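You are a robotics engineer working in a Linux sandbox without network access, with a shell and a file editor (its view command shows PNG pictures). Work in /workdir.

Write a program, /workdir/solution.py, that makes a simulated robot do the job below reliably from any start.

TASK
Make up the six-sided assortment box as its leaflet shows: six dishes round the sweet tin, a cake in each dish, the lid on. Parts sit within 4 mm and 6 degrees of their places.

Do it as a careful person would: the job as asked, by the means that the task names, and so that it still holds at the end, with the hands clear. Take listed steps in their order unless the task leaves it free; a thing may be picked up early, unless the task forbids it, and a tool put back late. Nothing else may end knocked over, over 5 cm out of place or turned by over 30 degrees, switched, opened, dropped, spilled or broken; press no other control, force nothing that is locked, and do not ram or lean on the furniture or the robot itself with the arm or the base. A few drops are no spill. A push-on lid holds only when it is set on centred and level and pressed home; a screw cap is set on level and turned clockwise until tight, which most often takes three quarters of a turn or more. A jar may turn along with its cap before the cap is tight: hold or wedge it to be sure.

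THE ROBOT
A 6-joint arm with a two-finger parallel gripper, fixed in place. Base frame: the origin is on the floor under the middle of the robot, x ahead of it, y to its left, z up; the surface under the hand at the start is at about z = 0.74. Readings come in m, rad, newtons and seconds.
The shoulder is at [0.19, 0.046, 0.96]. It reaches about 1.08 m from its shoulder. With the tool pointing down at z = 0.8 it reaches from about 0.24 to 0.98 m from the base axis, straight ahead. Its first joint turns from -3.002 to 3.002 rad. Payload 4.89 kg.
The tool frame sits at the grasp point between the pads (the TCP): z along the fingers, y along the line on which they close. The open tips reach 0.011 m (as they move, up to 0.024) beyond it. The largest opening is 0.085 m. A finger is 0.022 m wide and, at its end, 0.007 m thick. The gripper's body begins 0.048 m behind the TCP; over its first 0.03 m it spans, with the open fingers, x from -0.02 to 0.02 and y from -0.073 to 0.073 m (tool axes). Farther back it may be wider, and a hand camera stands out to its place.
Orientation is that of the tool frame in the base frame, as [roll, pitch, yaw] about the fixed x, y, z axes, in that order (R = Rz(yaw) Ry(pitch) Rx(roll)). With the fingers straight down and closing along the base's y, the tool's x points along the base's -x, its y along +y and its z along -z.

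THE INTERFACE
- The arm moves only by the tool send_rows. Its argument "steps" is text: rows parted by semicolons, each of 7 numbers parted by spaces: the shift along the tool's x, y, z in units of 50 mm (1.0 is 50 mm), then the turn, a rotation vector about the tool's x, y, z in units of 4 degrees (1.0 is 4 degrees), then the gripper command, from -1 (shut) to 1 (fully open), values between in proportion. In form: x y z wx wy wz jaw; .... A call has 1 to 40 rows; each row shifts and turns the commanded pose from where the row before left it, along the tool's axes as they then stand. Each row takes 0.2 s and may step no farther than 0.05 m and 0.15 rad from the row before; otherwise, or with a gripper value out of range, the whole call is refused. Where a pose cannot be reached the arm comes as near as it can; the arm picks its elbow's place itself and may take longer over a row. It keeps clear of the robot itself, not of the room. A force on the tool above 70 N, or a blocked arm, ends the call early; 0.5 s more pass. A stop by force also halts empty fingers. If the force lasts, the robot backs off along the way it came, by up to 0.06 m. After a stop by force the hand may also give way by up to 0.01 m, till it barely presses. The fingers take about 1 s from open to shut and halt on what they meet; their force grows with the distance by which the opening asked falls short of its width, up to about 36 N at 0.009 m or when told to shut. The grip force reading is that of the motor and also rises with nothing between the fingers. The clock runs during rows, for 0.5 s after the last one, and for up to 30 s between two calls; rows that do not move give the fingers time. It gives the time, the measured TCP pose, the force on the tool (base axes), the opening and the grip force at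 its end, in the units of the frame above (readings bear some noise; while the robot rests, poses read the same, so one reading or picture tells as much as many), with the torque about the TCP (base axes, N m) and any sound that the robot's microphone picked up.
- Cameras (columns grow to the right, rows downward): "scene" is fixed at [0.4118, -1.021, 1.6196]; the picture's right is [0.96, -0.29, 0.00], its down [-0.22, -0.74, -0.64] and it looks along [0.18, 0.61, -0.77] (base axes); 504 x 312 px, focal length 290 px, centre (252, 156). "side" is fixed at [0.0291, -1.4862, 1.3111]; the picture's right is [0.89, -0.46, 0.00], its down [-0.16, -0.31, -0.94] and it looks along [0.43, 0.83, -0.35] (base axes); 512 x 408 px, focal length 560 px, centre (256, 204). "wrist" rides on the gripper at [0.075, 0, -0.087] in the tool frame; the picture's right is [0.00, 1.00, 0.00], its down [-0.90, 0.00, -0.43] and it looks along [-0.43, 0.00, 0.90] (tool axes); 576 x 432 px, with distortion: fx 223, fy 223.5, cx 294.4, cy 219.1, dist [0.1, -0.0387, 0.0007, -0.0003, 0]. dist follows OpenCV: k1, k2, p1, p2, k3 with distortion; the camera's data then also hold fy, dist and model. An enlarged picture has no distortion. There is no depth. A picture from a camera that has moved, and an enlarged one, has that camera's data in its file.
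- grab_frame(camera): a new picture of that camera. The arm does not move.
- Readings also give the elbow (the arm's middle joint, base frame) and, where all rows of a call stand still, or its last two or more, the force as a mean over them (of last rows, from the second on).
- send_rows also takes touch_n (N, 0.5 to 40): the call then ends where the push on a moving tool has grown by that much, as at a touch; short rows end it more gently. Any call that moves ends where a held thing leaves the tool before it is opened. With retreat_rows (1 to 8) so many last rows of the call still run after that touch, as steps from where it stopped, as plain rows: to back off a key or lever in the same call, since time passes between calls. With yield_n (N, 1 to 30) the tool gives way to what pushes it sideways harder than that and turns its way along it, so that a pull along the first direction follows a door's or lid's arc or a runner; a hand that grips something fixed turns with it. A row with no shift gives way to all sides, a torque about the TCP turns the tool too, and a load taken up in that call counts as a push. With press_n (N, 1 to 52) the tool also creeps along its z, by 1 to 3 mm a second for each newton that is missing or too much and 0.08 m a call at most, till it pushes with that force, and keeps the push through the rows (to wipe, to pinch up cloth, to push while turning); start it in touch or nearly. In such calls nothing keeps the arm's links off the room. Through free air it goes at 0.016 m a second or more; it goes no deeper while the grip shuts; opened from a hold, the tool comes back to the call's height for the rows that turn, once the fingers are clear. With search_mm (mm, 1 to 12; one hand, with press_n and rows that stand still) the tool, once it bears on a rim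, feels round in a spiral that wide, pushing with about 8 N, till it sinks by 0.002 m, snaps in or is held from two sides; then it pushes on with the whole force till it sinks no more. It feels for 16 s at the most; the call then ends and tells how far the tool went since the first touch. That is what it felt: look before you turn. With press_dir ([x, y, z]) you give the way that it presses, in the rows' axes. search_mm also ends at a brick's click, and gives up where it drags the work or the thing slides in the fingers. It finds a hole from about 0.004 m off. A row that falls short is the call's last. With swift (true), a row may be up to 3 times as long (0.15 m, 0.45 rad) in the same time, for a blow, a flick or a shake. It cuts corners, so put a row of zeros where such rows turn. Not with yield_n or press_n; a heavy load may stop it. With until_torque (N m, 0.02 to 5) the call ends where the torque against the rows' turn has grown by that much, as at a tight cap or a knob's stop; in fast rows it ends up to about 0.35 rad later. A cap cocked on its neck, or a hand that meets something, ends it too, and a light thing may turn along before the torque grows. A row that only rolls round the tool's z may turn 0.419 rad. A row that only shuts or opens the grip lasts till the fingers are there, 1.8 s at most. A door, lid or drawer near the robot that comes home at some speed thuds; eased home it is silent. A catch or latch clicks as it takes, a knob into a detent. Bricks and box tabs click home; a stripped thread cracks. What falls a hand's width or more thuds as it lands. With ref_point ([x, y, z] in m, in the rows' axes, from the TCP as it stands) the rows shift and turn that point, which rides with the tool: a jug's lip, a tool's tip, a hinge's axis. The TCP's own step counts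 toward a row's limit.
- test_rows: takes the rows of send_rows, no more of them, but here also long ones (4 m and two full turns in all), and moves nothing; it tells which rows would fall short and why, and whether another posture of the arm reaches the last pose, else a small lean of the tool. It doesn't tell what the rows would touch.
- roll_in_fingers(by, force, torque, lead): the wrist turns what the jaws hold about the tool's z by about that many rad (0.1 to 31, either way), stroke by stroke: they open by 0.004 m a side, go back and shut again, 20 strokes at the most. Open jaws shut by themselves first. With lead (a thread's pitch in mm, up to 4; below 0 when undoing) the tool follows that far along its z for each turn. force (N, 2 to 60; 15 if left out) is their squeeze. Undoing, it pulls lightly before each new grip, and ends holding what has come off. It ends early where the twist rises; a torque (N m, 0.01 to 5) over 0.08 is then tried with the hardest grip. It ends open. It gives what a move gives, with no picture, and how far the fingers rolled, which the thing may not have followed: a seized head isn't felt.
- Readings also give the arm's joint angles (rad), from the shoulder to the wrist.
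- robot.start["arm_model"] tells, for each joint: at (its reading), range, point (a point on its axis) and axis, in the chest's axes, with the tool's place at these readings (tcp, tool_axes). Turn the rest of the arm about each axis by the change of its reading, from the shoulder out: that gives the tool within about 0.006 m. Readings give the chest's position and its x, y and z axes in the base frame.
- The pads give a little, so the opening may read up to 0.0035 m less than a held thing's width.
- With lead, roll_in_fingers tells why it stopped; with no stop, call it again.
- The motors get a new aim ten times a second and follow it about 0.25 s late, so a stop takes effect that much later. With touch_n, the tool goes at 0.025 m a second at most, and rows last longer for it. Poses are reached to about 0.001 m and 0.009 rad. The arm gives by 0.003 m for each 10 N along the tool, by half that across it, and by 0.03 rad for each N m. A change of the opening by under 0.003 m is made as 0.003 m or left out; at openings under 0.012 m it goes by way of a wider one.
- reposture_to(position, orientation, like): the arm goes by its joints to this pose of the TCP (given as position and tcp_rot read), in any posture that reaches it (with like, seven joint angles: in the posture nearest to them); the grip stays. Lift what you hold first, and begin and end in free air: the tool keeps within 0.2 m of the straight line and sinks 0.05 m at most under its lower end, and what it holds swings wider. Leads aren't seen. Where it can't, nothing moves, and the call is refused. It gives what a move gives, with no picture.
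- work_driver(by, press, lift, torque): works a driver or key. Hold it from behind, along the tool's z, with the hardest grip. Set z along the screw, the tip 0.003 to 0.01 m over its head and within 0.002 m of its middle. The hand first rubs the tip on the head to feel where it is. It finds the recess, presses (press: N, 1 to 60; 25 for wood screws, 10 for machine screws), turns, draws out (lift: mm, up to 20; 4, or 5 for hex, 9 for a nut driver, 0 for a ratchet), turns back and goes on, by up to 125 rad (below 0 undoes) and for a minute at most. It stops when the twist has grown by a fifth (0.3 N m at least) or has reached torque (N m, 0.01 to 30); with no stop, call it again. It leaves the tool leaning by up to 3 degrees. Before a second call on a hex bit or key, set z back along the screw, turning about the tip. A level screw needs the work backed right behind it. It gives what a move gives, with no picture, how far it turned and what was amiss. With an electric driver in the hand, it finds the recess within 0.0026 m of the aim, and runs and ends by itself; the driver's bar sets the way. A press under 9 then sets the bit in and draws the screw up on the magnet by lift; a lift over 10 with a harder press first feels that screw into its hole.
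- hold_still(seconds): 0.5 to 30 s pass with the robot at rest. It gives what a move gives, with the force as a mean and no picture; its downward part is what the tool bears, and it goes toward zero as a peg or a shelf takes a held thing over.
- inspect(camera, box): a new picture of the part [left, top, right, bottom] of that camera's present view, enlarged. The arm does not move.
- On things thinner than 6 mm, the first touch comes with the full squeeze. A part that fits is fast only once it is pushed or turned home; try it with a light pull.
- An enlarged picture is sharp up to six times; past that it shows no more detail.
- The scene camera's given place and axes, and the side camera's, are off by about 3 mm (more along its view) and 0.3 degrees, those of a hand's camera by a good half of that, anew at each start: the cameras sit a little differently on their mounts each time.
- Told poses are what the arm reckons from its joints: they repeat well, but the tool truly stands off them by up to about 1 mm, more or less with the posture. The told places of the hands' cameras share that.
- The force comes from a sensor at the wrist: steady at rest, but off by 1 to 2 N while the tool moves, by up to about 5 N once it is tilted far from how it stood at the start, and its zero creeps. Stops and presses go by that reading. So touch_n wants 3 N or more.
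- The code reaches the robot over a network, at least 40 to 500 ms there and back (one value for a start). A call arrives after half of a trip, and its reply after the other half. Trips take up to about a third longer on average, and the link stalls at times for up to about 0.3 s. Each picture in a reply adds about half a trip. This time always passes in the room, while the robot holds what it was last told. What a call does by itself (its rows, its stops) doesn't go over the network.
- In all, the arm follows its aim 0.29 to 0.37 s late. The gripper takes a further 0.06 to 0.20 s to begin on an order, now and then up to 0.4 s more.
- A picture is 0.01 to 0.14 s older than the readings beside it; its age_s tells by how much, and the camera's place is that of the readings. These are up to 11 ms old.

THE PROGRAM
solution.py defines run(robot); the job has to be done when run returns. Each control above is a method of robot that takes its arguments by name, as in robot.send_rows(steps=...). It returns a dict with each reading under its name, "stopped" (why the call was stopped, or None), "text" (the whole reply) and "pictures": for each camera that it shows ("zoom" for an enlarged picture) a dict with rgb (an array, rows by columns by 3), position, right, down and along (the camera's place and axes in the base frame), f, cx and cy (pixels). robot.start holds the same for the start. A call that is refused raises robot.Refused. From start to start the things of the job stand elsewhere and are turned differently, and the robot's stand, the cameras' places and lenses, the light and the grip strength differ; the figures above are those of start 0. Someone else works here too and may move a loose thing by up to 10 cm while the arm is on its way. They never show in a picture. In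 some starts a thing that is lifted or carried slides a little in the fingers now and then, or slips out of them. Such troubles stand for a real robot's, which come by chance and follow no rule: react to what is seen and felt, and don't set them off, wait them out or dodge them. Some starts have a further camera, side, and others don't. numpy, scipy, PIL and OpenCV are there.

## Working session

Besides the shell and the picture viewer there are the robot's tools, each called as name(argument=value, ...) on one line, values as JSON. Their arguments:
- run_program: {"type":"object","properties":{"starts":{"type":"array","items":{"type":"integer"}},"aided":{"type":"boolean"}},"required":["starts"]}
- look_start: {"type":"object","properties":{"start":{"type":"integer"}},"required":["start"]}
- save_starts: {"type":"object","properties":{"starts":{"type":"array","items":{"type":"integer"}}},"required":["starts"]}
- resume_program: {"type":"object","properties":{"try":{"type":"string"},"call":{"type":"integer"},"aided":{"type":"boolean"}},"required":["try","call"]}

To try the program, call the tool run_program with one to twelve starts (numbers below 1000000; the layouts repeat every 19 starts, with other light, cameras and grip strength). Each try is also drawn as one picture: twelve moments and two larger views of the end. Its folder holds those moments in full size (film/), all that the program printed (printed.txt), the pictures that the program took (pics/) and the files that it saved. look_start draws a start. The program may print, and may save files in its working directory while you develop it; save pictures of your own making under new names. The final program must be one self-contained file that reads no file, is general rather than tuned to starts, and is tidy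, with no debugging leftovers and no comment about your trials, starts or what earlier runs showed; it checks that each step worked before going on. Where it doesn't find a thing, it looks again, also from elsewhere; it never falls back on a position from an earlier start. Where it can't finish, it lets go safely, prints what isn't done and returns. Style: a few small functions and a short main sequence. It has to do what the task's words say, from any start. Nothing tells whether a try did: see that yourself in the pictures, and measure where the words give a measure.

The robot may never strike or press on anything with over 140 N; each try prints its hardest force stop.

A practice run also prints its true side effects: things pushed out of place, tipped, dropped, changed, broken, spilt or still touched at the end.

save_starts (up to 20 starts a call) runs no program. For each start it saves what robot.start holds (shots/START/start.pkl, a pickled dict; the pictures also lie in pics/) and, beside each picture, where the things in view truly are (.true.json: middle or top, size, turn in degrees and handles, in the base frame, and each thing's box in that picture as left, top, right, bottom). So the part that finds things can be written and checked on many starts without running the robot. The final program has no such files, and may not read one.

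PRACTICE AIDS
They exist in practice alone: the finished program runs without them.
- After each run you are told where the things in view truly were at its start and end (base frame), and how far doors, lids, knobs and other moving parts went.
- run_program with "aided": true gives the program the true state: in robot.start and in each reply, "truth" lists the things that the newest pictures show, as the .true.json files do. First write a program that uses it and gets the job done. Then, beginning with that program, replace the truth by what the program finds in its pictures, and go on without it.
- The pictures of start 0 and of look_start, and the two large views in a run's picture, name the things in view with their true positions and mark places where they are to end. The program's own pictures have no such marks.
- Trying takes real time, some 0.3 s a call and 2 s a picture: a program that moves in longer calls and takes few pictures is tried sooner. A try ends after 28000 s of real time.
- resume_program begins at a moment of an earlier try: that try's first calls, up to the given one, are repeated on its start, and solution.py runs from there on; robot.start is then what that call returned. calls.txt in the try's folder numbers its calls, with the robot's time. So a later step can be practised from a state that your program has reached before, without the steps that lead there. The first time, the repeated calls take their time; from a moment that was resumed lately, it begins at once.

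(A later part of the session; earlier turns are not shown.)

```bash
cd /workdir && cat src/a_shapes.py src/c_arm.py
```

```text
"""Makes up the six-sided assortment box: dishes, tin, cakes and lid, in the leaflet's order.

Everything is found with the wrist camera: roughly by colour and outline in top-down maps, then
exactly by fitting each part's edges. Lengths are in metres, angles in radians, base frame.
"""
import contextlib
import copy
import itertools
import math
from collections import Counter, namedtuple

import cv2
import numpy as np
from scipy.ndimage import gaussian_filter1d
from scipy.optimize import least_squares
from scipy.spatial.transform import Rotation

TABLE = 0.74
UP = np.array([0.0, 0.0, 1.0])
SIXTH = math.pi / 3


class Trouble(Exception):
    """A step did not work out; the text says how."""


# ---------------------------------------------------------------- geometry

def turn(vector):
    return Rotation.from_rotvec(vector).as_matrix()


def wrap(angle, period=2 * math.pi):
    return (angle + period / 2) % period - period / 2


def bearing(angle):
    return np.stack([np.cos(angle), np.sin(angle), np.zeros_like(angle)], -1)


def apart(a, b):
    return math.hypot(a[0] - b[0], a[1] - b[1])


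def regular(sides, apothem):
    """Corners of a regular polygon that has a side facing +x."""
    return bearing((np.arange(sides) - 0.5) * 2 * math.pi / sides) * apothem / math.cos(math.pi / sides)


def side_normals(corners):
    sides = np.roll(corners, -1, 0) - corners
    return np.cross(sides, UP) / np.linalg.norm(sides, axis=1)[:, None]


def outside(corners, points):
    """How far the points lie outside a convex polygon, seen from above (below 0: inside)."""
    normals = side_normals(corners)
    return (points @ normals.T - (normals * corners).sum(1)).max(-1)


def beyond(corners, polygons):
    """How far each polygon lies beyond the side of a convex one that parts the two best."""
    normals = side_normals(corners)
    return (polygons @ normals.T - (normals * corners).sum(1)).min(-2).max(-1)


# ---------------------------------------------------------------- the parts

# Short pieces of edge. Each has several possible places (point), one for every step of the part's
# profile; the one that lies farthest out for the camera is the one that shows.
Edges = namedtuple('Edges', 'point outward stretch')
Shape = namedtuple('Shape', 'outline size round face top period edges channel tones')


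def edge_pieces(corners, profile, length, inner=False):
    """Pieces along a polygon; profile lists (inset, height)."""
    pieces = []
    for a, b, normal in zip(corners, np.roll(corners, -1, 0), side_normals(corners)):
        side = np.linalg.norm(b - a)
        used = side - 0.016 if side > 0.02 else side
        count = max(1, round(used / length))
        for offset in (np.arange(count) + 0.5 - count / 2) * used / count:
            middle = (a + b) / 2 + (b - a) / side * offset
            pieces.append(([middle - normal * inset + UP * z for inset, z in profile],
                           -normal if inner else normal, (b - a) / side * used / count))
    return pieces


def make_shape(outline, face, top, period, pieces, channel, tones):
    edges = Edges(*(np.array(column) for column in zip(*pieces)))
    size = np.linalg.norm(outline, axis=1).max()
    return Shape(outline, size, len(outline) > 6, face, top, period, edges, np.float32(channel), tones)


def round_shape(radius, face, top, profile, channel, tones, period=0.0):
    outline = regular(24, radius)
    return make_shape(outline, face, top, period, edge_pieces(outline, profile, 1), channel, tones)


def lying_shape(shape, ends):
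    """A round part on its side, with its top toward +x. Only the given ends, and the flanks near them, show."""
    radius, half, step = shape.size, shape.top / 2, 0.004
    arc = radius * bearing(np.linspace(-0.6, 0.6, 7))
    pieces = [([(end * x, side * y, radius + z) for y, z, _ in arc], (0, side, 0), (step, 0, 0))
              for end in ends for side in (-1, 1) for x in np.arange(0, half - step / 2, step)]
    pieces += [([(end * half, y, radius + math.sqrt(radius ** 2 - y ** 2) * rise) for rise in np.linspace(-1, 1, 7)],
                (end, 0, 0), (0, step, 0)) for end in ends for y in np.linspace(-0.7, 0.7, 8) * radius]
    outline = np.array([[1, -1, 0], [1, 1, 0], [-1, 1, 0], [-1, -1, 0]]) * [half, radius, 0]
    tones = dict.fromkeys([max(shape.tones, key=shape.tones.get), 'gold', 'veiled gold', 'lotus'], 1)
    return make_shape(outline, radius, 2 * radius, math.pi, pieces, shape.channel, tones)


WEDGE = np.array([[0.0382, -0.0616, 0], [0.0382, 0.0616, 0], [-0.0382, 0.0175, 0], [-0.0382, -0.0175, 0]])
WALL = 0.003
FLOOR = 0.005                           # of the base
FLARE = 0.122                           # a dish's walls lean outward by this angle
CAKES = ('lotus', 'mung', 'taro')       # anticlockwise, from the side that faces the leaflet
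CAKE_SIDE = [(0.0025, 0), (0, 0.011), (0, 0.028)]       # the lowest step is its gold cup
SHAPES = {
    'base': make_shape(regular(6, 0.118), 0.018, 0.025, SIXTH,
                       edge_pieces(regular(6, 0.118), [(0, 0), (0, 0.012), (0.006, 0.021), (0.0075, 0.025)], 0.01),
                       (1, -1, 0), {'red': 1}),
    'dish': make_shape(WEDGE, 0.019, 0.019, 2 * math.pi,
                       edge_pieces(WEDGE, [(0, 0.019)], 0.006) + edge_pieces(WEDGE, [(WALL, 0.019)], 0.006, True),
                       (0.3, 0.4, 0.3), {'pale': 1, 'carton': 1, 'grey': 1}),
    'lid': make_shape(regular(6, 0.1157), 0.050, 0.050, SIXTH,
                      edge_pieces(regular(6, 0.1157), [(0, 0.050)], 0.015), (5, -4, 0), {}),
    'knob': round_shape(0.013, 0.074, 0.076, [(0.0025, 0.052), (0, 0.062), (0, 0.074)], (0, 1, -1), {'gold': 1}),
    'tin': round_shape(0.029, 0.044, 0.044, [(0.001, 0.001), (0, 0.034), (0.0005, 0.043)], (1, 0, -0.6),
                       {'gold': 1, 'veiled gold': 1, 'lotus': 0.5, 'pale': 0.5, 'carton': 0.6, 'grey': 0.4}),
    'lotus': round_shape(0.021, 0.029, 0.030, CAKE_SIDE, (0, 1, -1), {'lotus': 1, 'gold': 0.7}, SIXTH),
    'mung': round_shape(0.021, 0.029, 0.030, CAKE_SIDE, (0, 1, -1), {'mung': 1}, SIXTH),
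    'taro': round_shape(0.021, 0.029, 0.030, CAKE_SIDE[1:], (0, -1, 1), {'taro': 1}, SIXTH),
}
SHAPES.update({f'{state} {name}': lying_shape(SHAPES[name], (1,) if name in CAKES else (1, -1))
               for state in ('lying', 'cornered') for name in ('tin', *CAKES)})


class Thing(namedtuple('Thing', 'kind p R')):
    """A part with the place of the middle of its foot and its axes."""

    @classmethod
    def upright(cls, kind, p, yaw=0.0):
        return cls(kind, np.array(p, float), turn(UP * yaw))

    shape = property(lambda self: SHAPES[self.kind])
    name = property(lambda self: self.kind.split()[-1])
    lying = property(lambda self: self.kind != self.name)
    yaw = property(lambda self: math.atan2(self.R[1, 0] - self.R[0, 1], self.R[0, 0] + self.R[1, 1]))
    tilt = property(lambda self: math.acos(min(1.0, self.R[2, 2])))
    outline = property(lambda self: self.place(self.shape.outline) * [1, 1, 0])
    top = property(lambda self: self.body()[:, 2].max())

    def place(self, points):
        return self.p + np.asarray(points) @ self.R.T

    def body(self, margin=0.0):
        """Corners of a prism round the part."""
        outline = self.shape.outline * (1 + margin / np.linalg.norm(self.shape.outline, axis=1, keepdims=True))
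        return self.place(np.concatenate([outline - UP * margin, outline + UP * (self.shape.top + margin)]))

    def nudged(self, change):
        """The part shifted and turned in its own axes."""
        return Thing(self.kind, self.place(change[:3]), self.R @ turn(change[3:6]))

    def turned(self, yaw):
        return self.nudged([0, 0, 0, 0, 0, yaw])

    def seen_from(self, frame):
        """The part in the axes of a frame: anything that has a place p and axes R."""
        return Thing(self.kind, frame.R.T @ (self.p - frame.p), frame.R.T @ self.R)

    def carried(self, frame):
        """The reverse of seen_from."""
        return Thing(self.kind, frame.p + frame.R @ self.p, frame.R @ self.R)


# ---------------------------------------------------------------- the arm

SHOULDER = np.array([0.06, 0.0, 0.96])          # on the first joint's axis
CAMERA = np.array([0.075, 0.0, -0.087])         # in the tool frame, like its right, down and along
CAMERA_AXES = np.array([[0, 1, 0], [-0.903, 0, -0.43], [-0.43, 0, 0.903]])
WIDE = 0.085
TURNS = np.arange(24) * math.pi / 12


class Pose(namedtuple('Pose', 'p heading lean roll', defaults=(0.0, 0.0))):
    """The TCP's place. The fingers point down, leaning toward the heading, and close across it,
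    along a line that rises by roll."""

    @classmethod
    def of(cls, p, R):
        return cls(p, math.atan2(-R[0, 1], R[1, 1]), math.atan2(-R[2, 0], -R[2, 2]), math.asin(R[2, 1])).unwound()

    @property
    def R(self):
        (ch, sh), (cl, sl), (cr, sr) = ((math.cos(angle), math.sin(angle)) for angle in self[1:])
        level = np.array([[ch, -sh * cr, sh * sr], [sh, ch * cr, -ch * sr], [0, sr, cr]])
        return level @ [[-cl, 0, sl], [0, 1, 0], [-sl, 0, -cl]]

    def shifted(self, by):
        return self._replace(p=self.p + by)

    def posture(self):
        """The span of upper arm and forearm, and the angle of the last joint."""
        _, y, z = self.R.T
        wrist = self.p - 0.242 * z - SHOULDER
        first = math.atan2(wrist[1], wrist[0]) - math.asin(min(1.0, 0.134 / math.hypot(*wrist[:2])))
        side = np.array([-math.sin(first), math.cos(first), 0])
        flat = side - z * (z @ side)
        flat /= np.linalg.norm(flat)
        ahead = np.cross(z, flat)
        last = math.atan2(y @ ahead, y @ flat)
        last += 2 * math.pi * round((first - self.heading - last) / (2 * math.pi))
        return np.linalg.norm(wrist - 0.1 * ahead - 0.134 * side), last

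    def unwound(self):
        """The same pose, with the heading counted so that the last joint is within half a turn."""
        return self._replace(heading=self.heading + 2 * math.pi * round(self.posture()[1] / (2 * math.pi)))

    def reachable(self, spare=0.0):
        span, last = self.posture()
        return 0.25 < span < 0.808 - spare and abs(last) < 2.98 - 15 * spare

    def within_reach(self, pull=0.0):
        """The pose drawn toward the robot by pull, and as much further as the arm needs."""
        inward = -bearing(math.atan2(self.p[1], self.p[0] - SHOULDER[0]))
        pose = self.shifted(inward * pull)
        for _ in range(4):
            pose = pose.shifted(inward * max(0.0, pose.posture()[0] - 0.808))
        return pose


def between(start, goal, step, turning=0.125):
    """Poses from start (left out) to goal."""
    count = max(1, math.ceil(np.linalg.norm(goal.p - start.p) / step),
                math.ceil(math.dist(start[1:], goal[1:]) / turning))
    return [Pose(*(a + (b - a) * k / count for a, b in zip(start, goal))) for k in range(1, count + 1)]


def tip_reach(gap):
    """How far the fingertips lie beyond the TCP."""
    return math.sqrt(0.0571 ** 2 - (gap / 2 - 0.0049) ** 2) - 0.0325


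def hand_spheres(gap):
    """The hand as balls (x, y, z, radius) in the tool frame."""
    tip, half = tip_reach(gap), gap / 2
    finger = [(x * 0.0075, half + 0.0035, tip - 0.0035, 0.0035) for x in (-1, 1)]
    finger += [(x * 0.0045, half + 0.0065, tip - back, 0.0065) for x in (-1, 1) for back in (0.011, 0.024)]
    finger += [(0, half + 0.012, tip - 0.045, 0.014), (0, 0.053, -0.045, 0.021), (0, 0.053, -0.075, 0.021)]
    middle = [(0, 0, -0.07, 0.022), (0, 0, -0.125, 0.04), (0, 0, -0.18, 0.045), (0, 0, -0.24, 0.06),
              (0.083, 0, -0.094, 0.027), (0.05, 0, -0.1, 0.02), (-0.043, 0, -0.095, 0.025)]
    return np.concatenate([finger, np.array(finger) * [1, -1, 1, 1], middle])


def prism(outline, top):
    """An upright convex body without a bottom, as planes (normal, offset)."""
    normals = side_normals(outline)
    return np.vstack([np.c_[normals, (normals * outline).sum(1)], [*UP, top]])


def solids(thing):
    """The part as convex bodies: the walls of a hollow one, else all of it."""
    outline, top = thing.shape.outline, thing.shape.top
    bodies = [prism(outline, top)]
    if thing.kind in ('base', 'dish'):
        inward = side_normals(outline) * (0.009 if thing.kind == 'base' else WALL)
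        bodies = [prism(np.array([a, b, b - step, a - step]), top)
                  for a, b, step in zip(outline, np.roll(outline, -1, 0), inward)]
    if thing.kind == 'lid':
        bodies.append(prism(SHAPES['knob'].outline, SHAPES['knob'].top))
    return [np.c_[body[:, :3] @ thing.R.T, body[:, 3] + body[:, :3] @ thing.R.T @ thing.p] for body in bodies]


class Obstacles:
    """The table, the tall things on it and some parts."""

    def __init__(self, tall, things):
        bodies = [[[*UP, TABLE - 0.002]]] + [prism(*entry) for entry in tall] + sum(map(solids, things), [])
        self.planes, self.firsts = np.concatenate(bodies), np.cumsum([0] + [len(body) for body in bodies[:-1]])

    def clearance(self, pose, spheres):
        distances = (pose.p + spheres[:, :3] @ pose.R.T) @ self.planes[:, :3].T - self.planes[:, 3]
        return (np.maximum.reduceat(distances, self.firsts, axis=1) - spheres[:, 3:]).min()


def route(start, goal, spheres, obstacles, step):
    """Up, across and down: the lowest way that keeps clear, bent toward the robot if that helps."""
    margin = min(0.013, *(obstacles.clearance(pose.shifted(UP * 0.04), spheres) - 0.002 for pose in (start, goal)))
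    low = max(start.p[2], goal.p[2])
    for z, pull in itertools.product(np.arange(low, max(low, 1.1) + 0.01, 0.01), (0.0, 0.06, 0.12)):
        first, last = (pose.shifted(UP * (z - pose.p[2])) for pose in (start, goal))
        across = [first] + between(first, last, step / (1 + 4 * pull))
        across = [pose.within_reach(pull * math.sin(math.pi * k / (len(across) - 1))) for k, pose in enumerate(across)]
        if all(obstacles.clearance(pose, spheres) >= margin for pose in across):
            return across + [goal]
    raise Trouble('there is no free way for the hand')


class Arm:
    """Sends poses as rows and keeps track of the commanded pose."""

    def __init__(self, robot):
        self.robot, self.gap = robot, WIDE
        self.take(robot.start, anew=True)

    def take(self, reply, anew=False):
        self.now = reply
        self.p, self.R = np.array(reply['position'], float), Rotation.from_euler('xyz', reply['tcp_rot']).as_matrix()
        if anew:
            self.pose = Pose.of(self.p, self.R)

    def call(self, control, **arguments):
        try:
            return getattr(self.robot, control)(**arguments)
        except self.robot.Refused as refusal:
            raise Trouble(f'{control} was refused: {refusal}') from refusal

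    def row(self, start, goal):
        shift, turned = start.R.T @ (goal.p - start.p), Rotation.from_matrix(start.R.T @ goal.R).as_rotvec(degrees=True)
        return ' '.join(f'{value:.5f}' for value in (*shift / 0.05, *turned / 4, 2 * self.gap / WIDE - 1))

    def send(self, poses, **options):
        """Runs one row for each pose. Returns why the rows were stopped, if they were."""
        for first in range(0, len(poses), 40):
            batch = poses[first:first + 40]
            reply = self.call('send_rows', steps='; '.join(map(self.row, [self.pose, *batch], batch)), **options)
            self.pose = batch[-1]
            self.take(reply, anew=bool(reply['stopped']) or 'press_n' in options)
            if reply['stopped']:
                return reply['stopped']
        return None

    def follow(self, goals, step=0.047, **options):
        poses = [self.pose]
        for goal in goals:
            poses += between(poses[-1], goal, step)
        return self.send(poses[1:] + poses[-1:], **options)

    def move(self, goals, step=0.047):
        """A move through free air."""
        stopped = self.follow(goals, step)
        if stopped:
            raise Trouble(f'the move was stopped: {stopped}')
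        self.take(self.now, anew=True)

    def grip(self, gap):
        """Opens or shuts the fingers, and returns when they have come to rest."""
        self.gap = gap
        self.send([self.pose])
        for _ in range(6):
            before = self.now['finger_gap']
            if not self.send([self.pose]) and abs(self.now['finger_gap'] - before) < 0.0008:
                return

    def holds_something(self):
        return self.now['finger_gap'] > 0.0012 and self.now['finger_force'] > 0.7

    def picture(self, points=None):
        """An undistorted wrist picture, enlarged to take in the points if there are any."""
        box = [0, 0, 576, 432]
        if points is not None:
            lens = self.robot.start['pictures']['wrist']
            local = ((points - self.p) @ self.R - CAMERA) @ CAMERA_AXES.T
            slopes = local[:, :2] / np.maximum(local[:, 2:], 0.01)
            square = (slopes ** 2).sum(1, keepdims=True).clip(0, 2)
            bulge = 1 + lens['dist'][0] * square + lens['dist'][1] * square ** 2
            pixels = [lens['cx'], lens['cy']] + lens['f'] * slopes * bulge
            box = [*pixels.min(0).clip(0, [556, 412]), *pixels.max(0).clip(20, [576, 432])]
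        return self.call('inspect', camera='wrist', box=[int(v) for v in box])['pictures']['zoom']

    def fingers(self):
        """The corners of each finger's end."""
        gap = self.now['finger_gap']
        corners = np.array(list(itertools.product((-0.012, 0.012), (gap / 2 - 0.001, gap / 2 + 0.012),
                                                  (tip_reach(gap) + 0.001, -0.04))))
        return [self.p + (corners * [1, side, 1]) @ self.R.T for side in (-1, 1)]
```

```bash
cd /workdir && cat src/b_vision.py
```

```text
# ---------------------------------------------------------------- pictures

# Colours as (log red/green, log blue/green), counted from the table's own colour.
TONES = {'table': (0.0, 0.0), 'pale': (0.24, 0.02), 'grey': (0.19, 0.17), 'carton': (0.34, -0.16),
         'red': (1.1, 0.08), 'lotus': (0.53, -0.56), 'mung': (0.06, -0.38), 'taro': (0.42, 0.42),
         'gold': (0.38, -0.92), 'veiled gold': (0.34, -0.42)}
TOP_HUES = {'tin': (-0.5, 0), 'lotus': (1, 0), 'mung': (-1, 0), 'taro': (0, 0.5)}       # from foot to top


def chroma(rgb):
    light = np.log(cv2.GaussianBlur(rgb.astype(np.float32), (0, 0), 0.8) + 12)
    return light[..., [0, 2]] - light[..., [1]]


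def table_tone(pictures):
    """The colour of the green table top in this light."""
    tones = np.concatenate([chroma(picture['rgb']).reshape(-1, 2) for picture in pictures])
    return np.median(tones[(tones[:, 0] < -0.1) & (abs(tones[:, 1] + 0.15) < 0.17)], 0)


class View:
    """An undistorted picture. mount is the camera's offset and turn from its told place."""

    def __init__(self, picture, tone, mount):
        self.rgb = picture['rgb'].astype(np.float32)
        self.told = np.array(picture['position'])
        self.told_axes = Rotation.from_matrix(np.array([picture[k] for k in ('right', 'down', 'along')]).T).as_matrix()
        self.f, self.middle = picture['f'], np.array([picture['cx'], picture['cy']]) - 0.5
        self.remount(mount)
        self.chroma = np.float32(chroma(picture['rgb']) - tone)
        self.tone = ((self.chroma[..., None, :] - np.float32(list(TONES.values()))) ** 2).sum(-1).argmin(-1)
        self.clear = self.clear_of_hand()

    def remount(self, mount):
        self.eye, self.axes = self.told + self.told_axes @ mount[:3], self.told_axes @ turn(mount[3:])

    def clear_of_hand(self):
        """1 where neither the black gripper nor a blank margin fills the picture."""
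        rows = (np.arange(len(self.rgb))[:, None] - self.middle[1]) / self.f
        dark = (cv2.blur(self.rgb, (3, 3)).max(2) < 52) & (rows > 0.06)
        dark = cv2.morphologyEx(dark.astype(np.uint8), cv2.MORPH_OPEN, np.ones((5, 5), np.uint8))
        dark = cv2.dilate(dark, np.ones((2 * round(0.012 * self.f) + 1,) * 2, np.uint8))
        return np.float32((dark == 0) & self.rgb.any(2))

    def pixels(self, points):
        local = (points - self.eye) @ self.axes
        return self.middle + self.f * local[..., :2] / np.maximum(local[..., 2:], 1e-3)

    def hide(self, points):
        """Takes a convex body that is in the way out of the view."""
        corners = cv2.convexHull(np.int32(self.pixels(points).clip(-9999, 9999)))
        cv2.fillConvexPoly(self.clear, corners, 0)

    def without_rims(self, dishes):
        view = copy.copy(self)
        view.clear = self.clear.copy()
        for dish in dishes:
            corners = np.int32(self.pixels(dish.place(0.975 * WEDGE + UP * dish.shape.face)).clip(-9999, 9999))
            cv2.polylines(view.clear, [corners], True, 0, math.ceil(0.006 * self.f / np.linalg.norm(self.eye - dish.p)))
        return view

    def mask(self, tones):
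        return np.float32([tones.get(name, 0) for name in TONES])[self.tone]


def sample(image, pixels):
    flat = np.float32(np.clip(pixels, -9, 9999)).reshape(len(pixels), -1, 2)
    return cv2.remap(image, flat, None, cv2.INTER_LINEAR).reshape(pixels.shape[:-1])


def level_grid(middle, span, cell, z):
    """Points of a square map at the height z; rows run along y, columns along x."""
    steps = np.arange(-round(span / cell), round(span / cell) + 1) * cell
    x, y = np.meshgrid(middle[0] + steps, middle[1] + steps)
    return np.stack([x, y, np.full_like(x, z)], -1)


def tone_maps(views, tones, grid):
    """For each view: where the grid shows one of the tones, and where it shows at all."""
    pixels = [view.pixels(grid) for view in views]
    seen = np.array([sample(view.clear, at) > 0.9 for view, at in zip(views, pixels)], np.float32)
    return np.array([sample(view.mask(tones), at) for view, at in zip(views, pixels)]) * seen, seen


def best_matches(kind, grid, score, least, spacing=0.9):
    """The places and turns on a map where the part scores best. score makes a map of scores from a
    patch that tells how far each cell lies outside the part."""
    shape = SHAPES[kind]
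    patch = level_grid((0, 0), 1.25 * shape.size + 0.008, grid[0, 1, 0] - grid[0, 0, 0], 0)
    yaws = np.arange(0, shape.period, math.radians(5)) if not shape.round else [0.0]
    best, best_yaw = np.full(grid.shape[:2], -1.0), np.zeros(grid.shape[:2])
    for yaw in yaws:
        scores = score(outside(shape.outline @ turn(UP * yaw).T, patch))
        best_yaw[scores > best], best = yaw, np.maximum(best, scores)
    found = []
    while best.max() > least and len(found) < 12:
        at = np.unravel_index(best.argmax(), best.shape)
        found.append(Thing.upright(kind, grid[at] - UP * shape.face, best_yaw[at]))
        best[np.linalg.norm(grid - grid[at], axis=-1) < spacing * shape.size] = -1
    return found


def spot(views, kind, middle, span, cell, hidden=(), foot=TABLE, least=0.55, tones=None):
    """Rough places of the parts of one kind, best first. The polygons in hidden count as unseen."""
    shape = SHAPES[kind]
    grid = level_grid(middle, span, cell, foot + shape.face)
    hits, seen = tone_maps(views, tones or shape.tones, grid)
    share, seen = hits.sum(0) / np.maximum(seen.sum(0), 1), seen.max(0)
    for polygon in hidden:
        seen[outside(polygon, grid) < 0.002] = 0
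    ring = shape.size * (0.6 if shape.round else 0.22)

    def mean_in(region):
        kernel = np.float32(region) / region.sum()
        total, cover = (cv2.filter2D(m, -1, kernel, borderType=cv2.BORDER_CONSTANT) for m in (share * seen, seen))
        return total / np.maximum(cover, 0.4)

    return best_matches(kind, grid, lambda depth: mean_in(depth < 0) - mean_in((depth > 0) & (depth < ring)), least)


def spot_rims(view, middle, span, foot):
    """Rough places of dishes by their bright rims, whatever they lie on."""
    cell = 0.0015
    grid = level_grid(middle, span, cell, foot + SHAPES['dish'].face)
    light = sample(cv2.blur(view.rgb.mean(2), (3, 3)), view.pixels(grid))
    ridges = cv2.morphologyEx(light, cv2.MORPH_TOPHAT, np.ones((5, 5))) > 0.05 * light
    ridges &= sample(view.mask(SHAPES['dish'].tones) * view.clear, view.pixels(grid)) > 0.5
    near = np.exp(-(cv2.distanceTransform(np.uint8(~ridges), cv2.DIST_L2, 3).clip(0, 20) * cell / 0.004) ** 2)

    def score(depth):
        rim = np.float32(abs(depth + WALL / 2) < cell / 2)
        return cv2.filter2D(near, -1, rim / rim.sum(), borderType=cv2.BORDER_CONSTANT)

    return best_matches('dish', grid, score, 0.35, 0.25)


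def opened(mask, size):
    disc = cv2.getStructuringElement(cv2.MORPH_ELLIPSE, (size, size))
    return cv2.morphologyEx(np.uint8(mask), cv2.MORPH_OPEN, disc) > 0


def grown(mask, size):
    return cv2.dilate(np.uint8(mask), cv2.getStructuringElement(cv2.MORPH_ELLIPSE, (size, size))) > 0


def hull(points):
    corners = cv2.approxPolyDP(cv2.convexHull(np.float32(points[:, :2])), 0.003, True)[:, 0]
    return np.c_[corners, np.zeros(len(corners))]


class TableMap:
    """Where the table is bare, and the outlines and tops of the cartons and the leaflet on it."""
    CELL = 0.005

    def __init__(self, views, tall=()):
        self.grid = level_grid((0.4, 0), 1.1, self.CELL, TABLE + 0.004)
        table, seen = tone_maps(views, {'table': 1}, self.grid)
        self.bare = table.max(0) > 0.5
        patches = opened(table.sum(0) > 0.7 * seen.sum(0), 9)
        labels = cv2.connectedComponents(np.uint8(grown(patches, 15)))[1]
        self.outline = hull(self.grid[patches & (labels == np.bincount(labels[patches]).argmax())])
        self.tall = list(tall)

    def find_tall(self, views, base):
        edge, seen = outside(self.outline, self.grid), tone_maps(views, {}, self.grid)[1]
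        covered = ~self.bare & (seen.max(0) > 0) & (edge < 0.06) & (outside(base.outline, self.grid) > 0.02)
        wide = grown(opened(covered, 17), 7) & covered
        for tone, height in (('carton', 0.095), ('pale', 0.27)):
            share = tone_maps(views, {tone: 1}, self.grid)[0].sum(0) / np.maximum(seen.sum(0), 1)
            core = opened(wide & (cv2.blur(share, (7, 7)) > 0.4), 7) & (edge < 0)
            count, labels = cv2.connectedComponents(np.uint8(grown(grown(core, 21) & wide, 3)))
            self.tall += [(hull(self.grid[labels == label]), TABLE + height) for label in range(1, count)
                          if core[labels == label].sum() * self.CELL ** 2 > 0.01]

    def open_at(self, p):
        return outside(self.outline, p) < 0 and all(outside(polygon, p) > 0 for polygon, _ in self.tall)


# ---------------------------------------------------------------- edge fitting

Trace = namedtuple('Trace', 'point pixel across scale shown')


def trace(view, thing, reach):
    """Looks across each piece of the part's edges, this far to both sides, for the edge in the picture."""
    edges = thing.shape.edges
    rays = edges.point - thing.R.T @ (view.eye - thing.p)
    slant = (rays * edges.outward[:, None]).sum(-1) / np.maximum(-rays[..., 2], 1e-3)
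    point = edges.point[np.arange(len(rays)), slant.argmax(1)]
    at = view.pixels(thing.place(point))
    along = view.pixels(thing.place(point + edges.stretch / 2)) - view.pixels(thing.place(point - edges.stretch / 2))
    out = (view.pixels(thing.place(point + edges.outward * 1e-3)) - at) * 1e3
    across = along[:, ::-1] * [1, -1] / np.linalg.norm(along, axis=1)[:, None]
    across *= np.sign((across * out).sum(1))[:, None]
    scale = (across * out).sum(1)                                   # pixels to a metre
    limit = np.maximum(reach * scale, 1.5)[:, None]
    steps = np.arange(-4 * round(limit.max().clip(2, 60) + 2), 4 * round(limit.max().clip(2, 60) + 2) + 1) / 4
    pixels = (at[:, None, None] + across[:, None, None] * steps[:, None, None]
              + along[:, None, None] * np.linspace(-0.45, 0.45, 11)[:, None])
    near = abs(steps) <= limit
    shown = ((sample(view.clear, pixels).min(2) > 0.9) | (abs(steps) > limit + 2)).all(1)
    fall = -4 * gaussian_filter1d(sample(view.rgb @ thing.shape.channel, pixels).mean(2), 3.5, axis=1, order=1)
    peaks = near & (fall >= np.roll(fall, 1, 1)) & (fall > np.roll(fall, -1, 1)) & (fall > 2.5)
    best = (peaks * np.sqrt(abs(fall)) * (1 - 0.3 * (steps / limit) ** 2)).argmax(1)
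    good = shown & peaks.any(1)
    return Trace(point[good], (at + across * steps[best][:, None])[good], across[good], scale[good], shown.sum())


def misfit(view, thing, found):
    """Distances in millimetres from the traced edges to the part's."""
    return 1e3 * ((view.pixels(thing.place(found.point)) - found.pixel) * found.across).sum(1) / found.scale


def agreement(view, thing, least=0.3):
    """The share of the part's visible edges that the picture shows where they should be. At least
    so much of them counts as visible."""
    reach = 0.0015 if thing.shape.round else 0.001
    found = trace(view, thing, reach)
    fitting = (abs(misfit(view, thing, found)) < 750 * reach).sum()
    return fitting / max(found.shown, least * len(thing.shape.edges.point))


def fit(views, guess, spread, reaches=(0.004, 0.002, 0.001), pivot=None):
    """Moves the part onto its edges in the pictures. spread says, in mm and mrad, how far the guess may
    be off along and about its own axes, or the pivot's. Returns the part and its agreement."""
    def moved(change):
        if pivot is None:
            return guess.nudged(1e-3 * change * spread)
        return guess.seen_from(pivot).carried(pivot.nudged(1e-3 * change * spread))

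    def errors(change):
        thing = moved(change)
        return np.concatenate([misfit(view, thing, found) for view, found in zip(views, traces)])

    change = np.zeros(6)
    for reach in reaches:
        traces = [trace(view, moved(change), reach) for view in views]
        for _ in range(6):
            left = errors(change)
            slopes = np.array([errors(change + step) - left for step in np.eye(6) / 100]).T * 100
            weighted = slopes.T * 2 / (1 + (left / (250 * reach)) ** 2)
            change -= np.linalg.solve(weighted @ slopes + np.eye(6), weighted @ left + change)
    return moved(change), np.mean([agreement(view, moved(change)) for view in views])


def fit_mount(views, base):
    """How the camera sits on the hand, from views of the base with the hand turned several ways.
    Returns that, the base, and the typical misfit in millimetres."""
    spread = np.array([2, 2, 4, 3, 3, 3, 20, 20, 0, 0, 0, 100]) * 1e-3

    def settle(change):
        for view in views:
            view.remount((change * spread)[:6])
        return base.nudged((change * spread)[6:])

    def errors(change):
        thing = settle(change)
        return np.concatenate([misfit(view, thing, found) for view, found in zip(views, traces)] + [0.3 * change])

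    change = np.zeros(12)
    for reach in (0.009, 0.004, 0.002, 0.001):
        thing = settle(change)
        traces = [trace(view, thing, reach) for view in views]
        change = least_squares(errors, change, loss='soft_l1', f_scale=200 * reach).x
    thing = settle(change)
    worst = max(np.median(abs(misfit(view, thing, found))) if len(found.point) > max(8, found.shown / 2) else 9
                for view, found in zip(views, traces))
    return (change * spread)[:6], thing, worst


def read_pattern(view, cake):
    """The cake turned so that one of the six dots on its top points along x. None if no pattern shows."""
    cell, span = 0.00025, 0.024
    light = sample(view.rgb.mean(2), view.pixels(cake.place(level_grid((0, 0), span, cell, cake.shape.face))))
    grooves = np.sqrt(np.maximum(0, cv2.GaussianBlur(light, (0, 0), 3) - cv2.GaussianBlur(light, (0, 0), 1.2)))
    yaws = np.radians(np.arange(60))
    ring = bearing(np.arange(16) * math.pi / 8)
    dots = (0.012 * bearing(yaws[:, None] + np.arange(6) * SIXTH))[:, :, None] + 0.0034 * ring
    lines = np.concatenate([dots.reshape(60, -1, 3), np.tile(0.006 * ring, (60, 2, 1))], 1)
    middles = level_grid((0, 0), 0.003, 0.0005, 0).reshape(-1, 1, 1, 3)
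    score = sample(grooves, ((middles + lines)[..., :2] + span) / cell).mean(2).max(0)
    yaw = yaws[score.argmax()]
    if score.max() < 1.2 * score[abs(wrap(yaws - yaw, SIXTH)) > 0.25].max():
        return None
    return cake.turned(yaw)


def lid_round(views, knob):
    """The clear lid, at the turn at which its faint edges show best round its knob."""
    def shown(lid):
        traces = [trace(view, lid, 0.0015) for view in views]
        return sum(len(found.point) / max(found.shown, 12) for found in traces)

    lid = max((knob._replace(kind='lid').turned(yaw) for yaw in np.radians(np.arange(0, 60, 2))), key=shown)
    return fit(views, lid, (0.15, 0.15, 0, 0, 0, 30), (0.002, 0.001))[0]


def right_way_round(view, thing):
    """Whether a lying part's back shows its own colour, with the gold at the right end."""
    half, radius, _ = thing.shape.outline[1]
    arc = radius * bearing(np.linspace(1, math.pi - 1, 15))
    bands = [[(x * half, y, radius + z) for y, z, _ in arc] for x in (0.1, 0.53, -0.53, -0.85)]
    lines = view.pixels(thing.place(bands))
    _, top, *foot = sample(view.chroma @ np.float32(TOP_HUES[thing.name]), lines).mean(1)
    flank = view.mask({**SHAPES[thing.name].tones, 'red': thing.name == 'tin'})
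    return top > min(foot) + 0.06 and sample(flank, lines)[0].mean() > 0.5


def best_turn(views, thing):
    """A lying part, whose place is known roughly, turned the way that fits best."""
    fits = [fit(views, thing.turned(k * math.pi / 6), (5, 5, 0, 0, 0, 150), (0.009, *COARSE)) for k in range(12)]
    return max(fits, key=lambda entry: entry[1] + right_way_round(views[0], entry[0]))[0]


ON_TABLE = np.array([3, 3, 0, 0, 0, 60])        # how unsure a guess is: x, y, z and the three turns
RAISED = np.array([5, 5, 10, 0, 0, 100])
TILTED = np.array([5, 5, 10, 200, 200, 100])
COARSE = (0.006, 0.003, 0.0015, 0.001)          # how far to look for edges, round by round


def settle(views, guess, ground, trust=0.0):
    """The part as it lies near the guess: on the ground, raised or tilted. None if it is not there.
    Another place must agree better than the guess's by trust."""
    eye, face = views[0].eye, guess.shape.face

    def upright(thing, z):
        ray = thing.place(UP * face) - eye
        return Thing.upright(thing.kind, eye + ray * (z + face - eye[2]) / ray[2] - UP * face, thing.yaw)

    def leaning(thing, toward):
        R = turn(0.45 * bearing(toward))
        return Thing(thing.kind, thing.place(UP * face) - R[:, 2] * face, R)

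    def best(starts, spread, reaches, among=views):
        spread = spread * [1, 1, 1, not guess.lying, 1, not guess.shape.round]
        return max((fit(among, start, spread, reaches, start.nudged([0, 0, face, 0, 0, 0])) for start in starts),
                   key=lambda entry: entry[1])

    rough = best([guess], RAISED if guess.shape.round else TILTED, (0.008, *COARSE[1:]), views[:1])[0]
    kept, other = (best([upright(start, ground)], ON_TABLE, (0.004, 0.002, 0.001)) for start in (guess, rough))
    thing, share = other if other[1] > kept[1] + trust else kept
    if share < 0.88 or guess.kind in CAKES:
        starts = [rough] + [upright(rough, ground + z) for z in (0.005, 0.013, 0.021, 0.03)]
        raised, better = best(starts, TILTED, COARSE)
        if guess.shape.round and better > 0.4 and (better < 0.88 or raised.tilt > 0.09):
            raised, better = best([raised] + [leaning(raised, k * SIXTH) for k in range(6)], TILTED, (0.008, *COARSE))
        if guess.shape.round and raised.tilt < 0.09:
            raised, better = best([upright(raised, raised.p[2])], RAISED, (0.002, 0.001))
        if raised.top > ground + guess.shape.top + 0.003 and better > share + (trust if guess.kind in CAKES else 0.1):
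            thing, share = raised, better
    if share < (0.45 if guess.kind in CAKES else 0.6) or guess.lying and not right_way_round(views[0], thing):
        return None
    if guess.kind == 'knob':
        return lid_round(views, thing)
    return read_pattern(views[0], thing) if guess.kind in CAKES else thing


def distinct(view, things, known):
    """The parts that are not among the known ones, each once. A dish must show a rim of its own."""
    found = []
    for thing in sorted(things, key=lambda thing: thing.tilt - agreement(view, thing)):
        if thing.kind == 'dish':
            new = agreement(view.without_rims(known + found), thing) > 0.55
        else:
            new = all(apart(thing.p, other.p) > 0.015 or abs(thing.top - other.top) > 0.02 for other in known + found)
        if new:
            found.append(thing)
    return found


def share_of(view, thing, tones):
    """How much of the middle of a part's top shows in these tones."""
    points = np.linspace(0.1, 0.8, 8)[:, None, None] * thing.shape.outline + UP * thing.shape.face
    return sample(view.mask(tones), view.pixels(thing.place(points))).mean()
```

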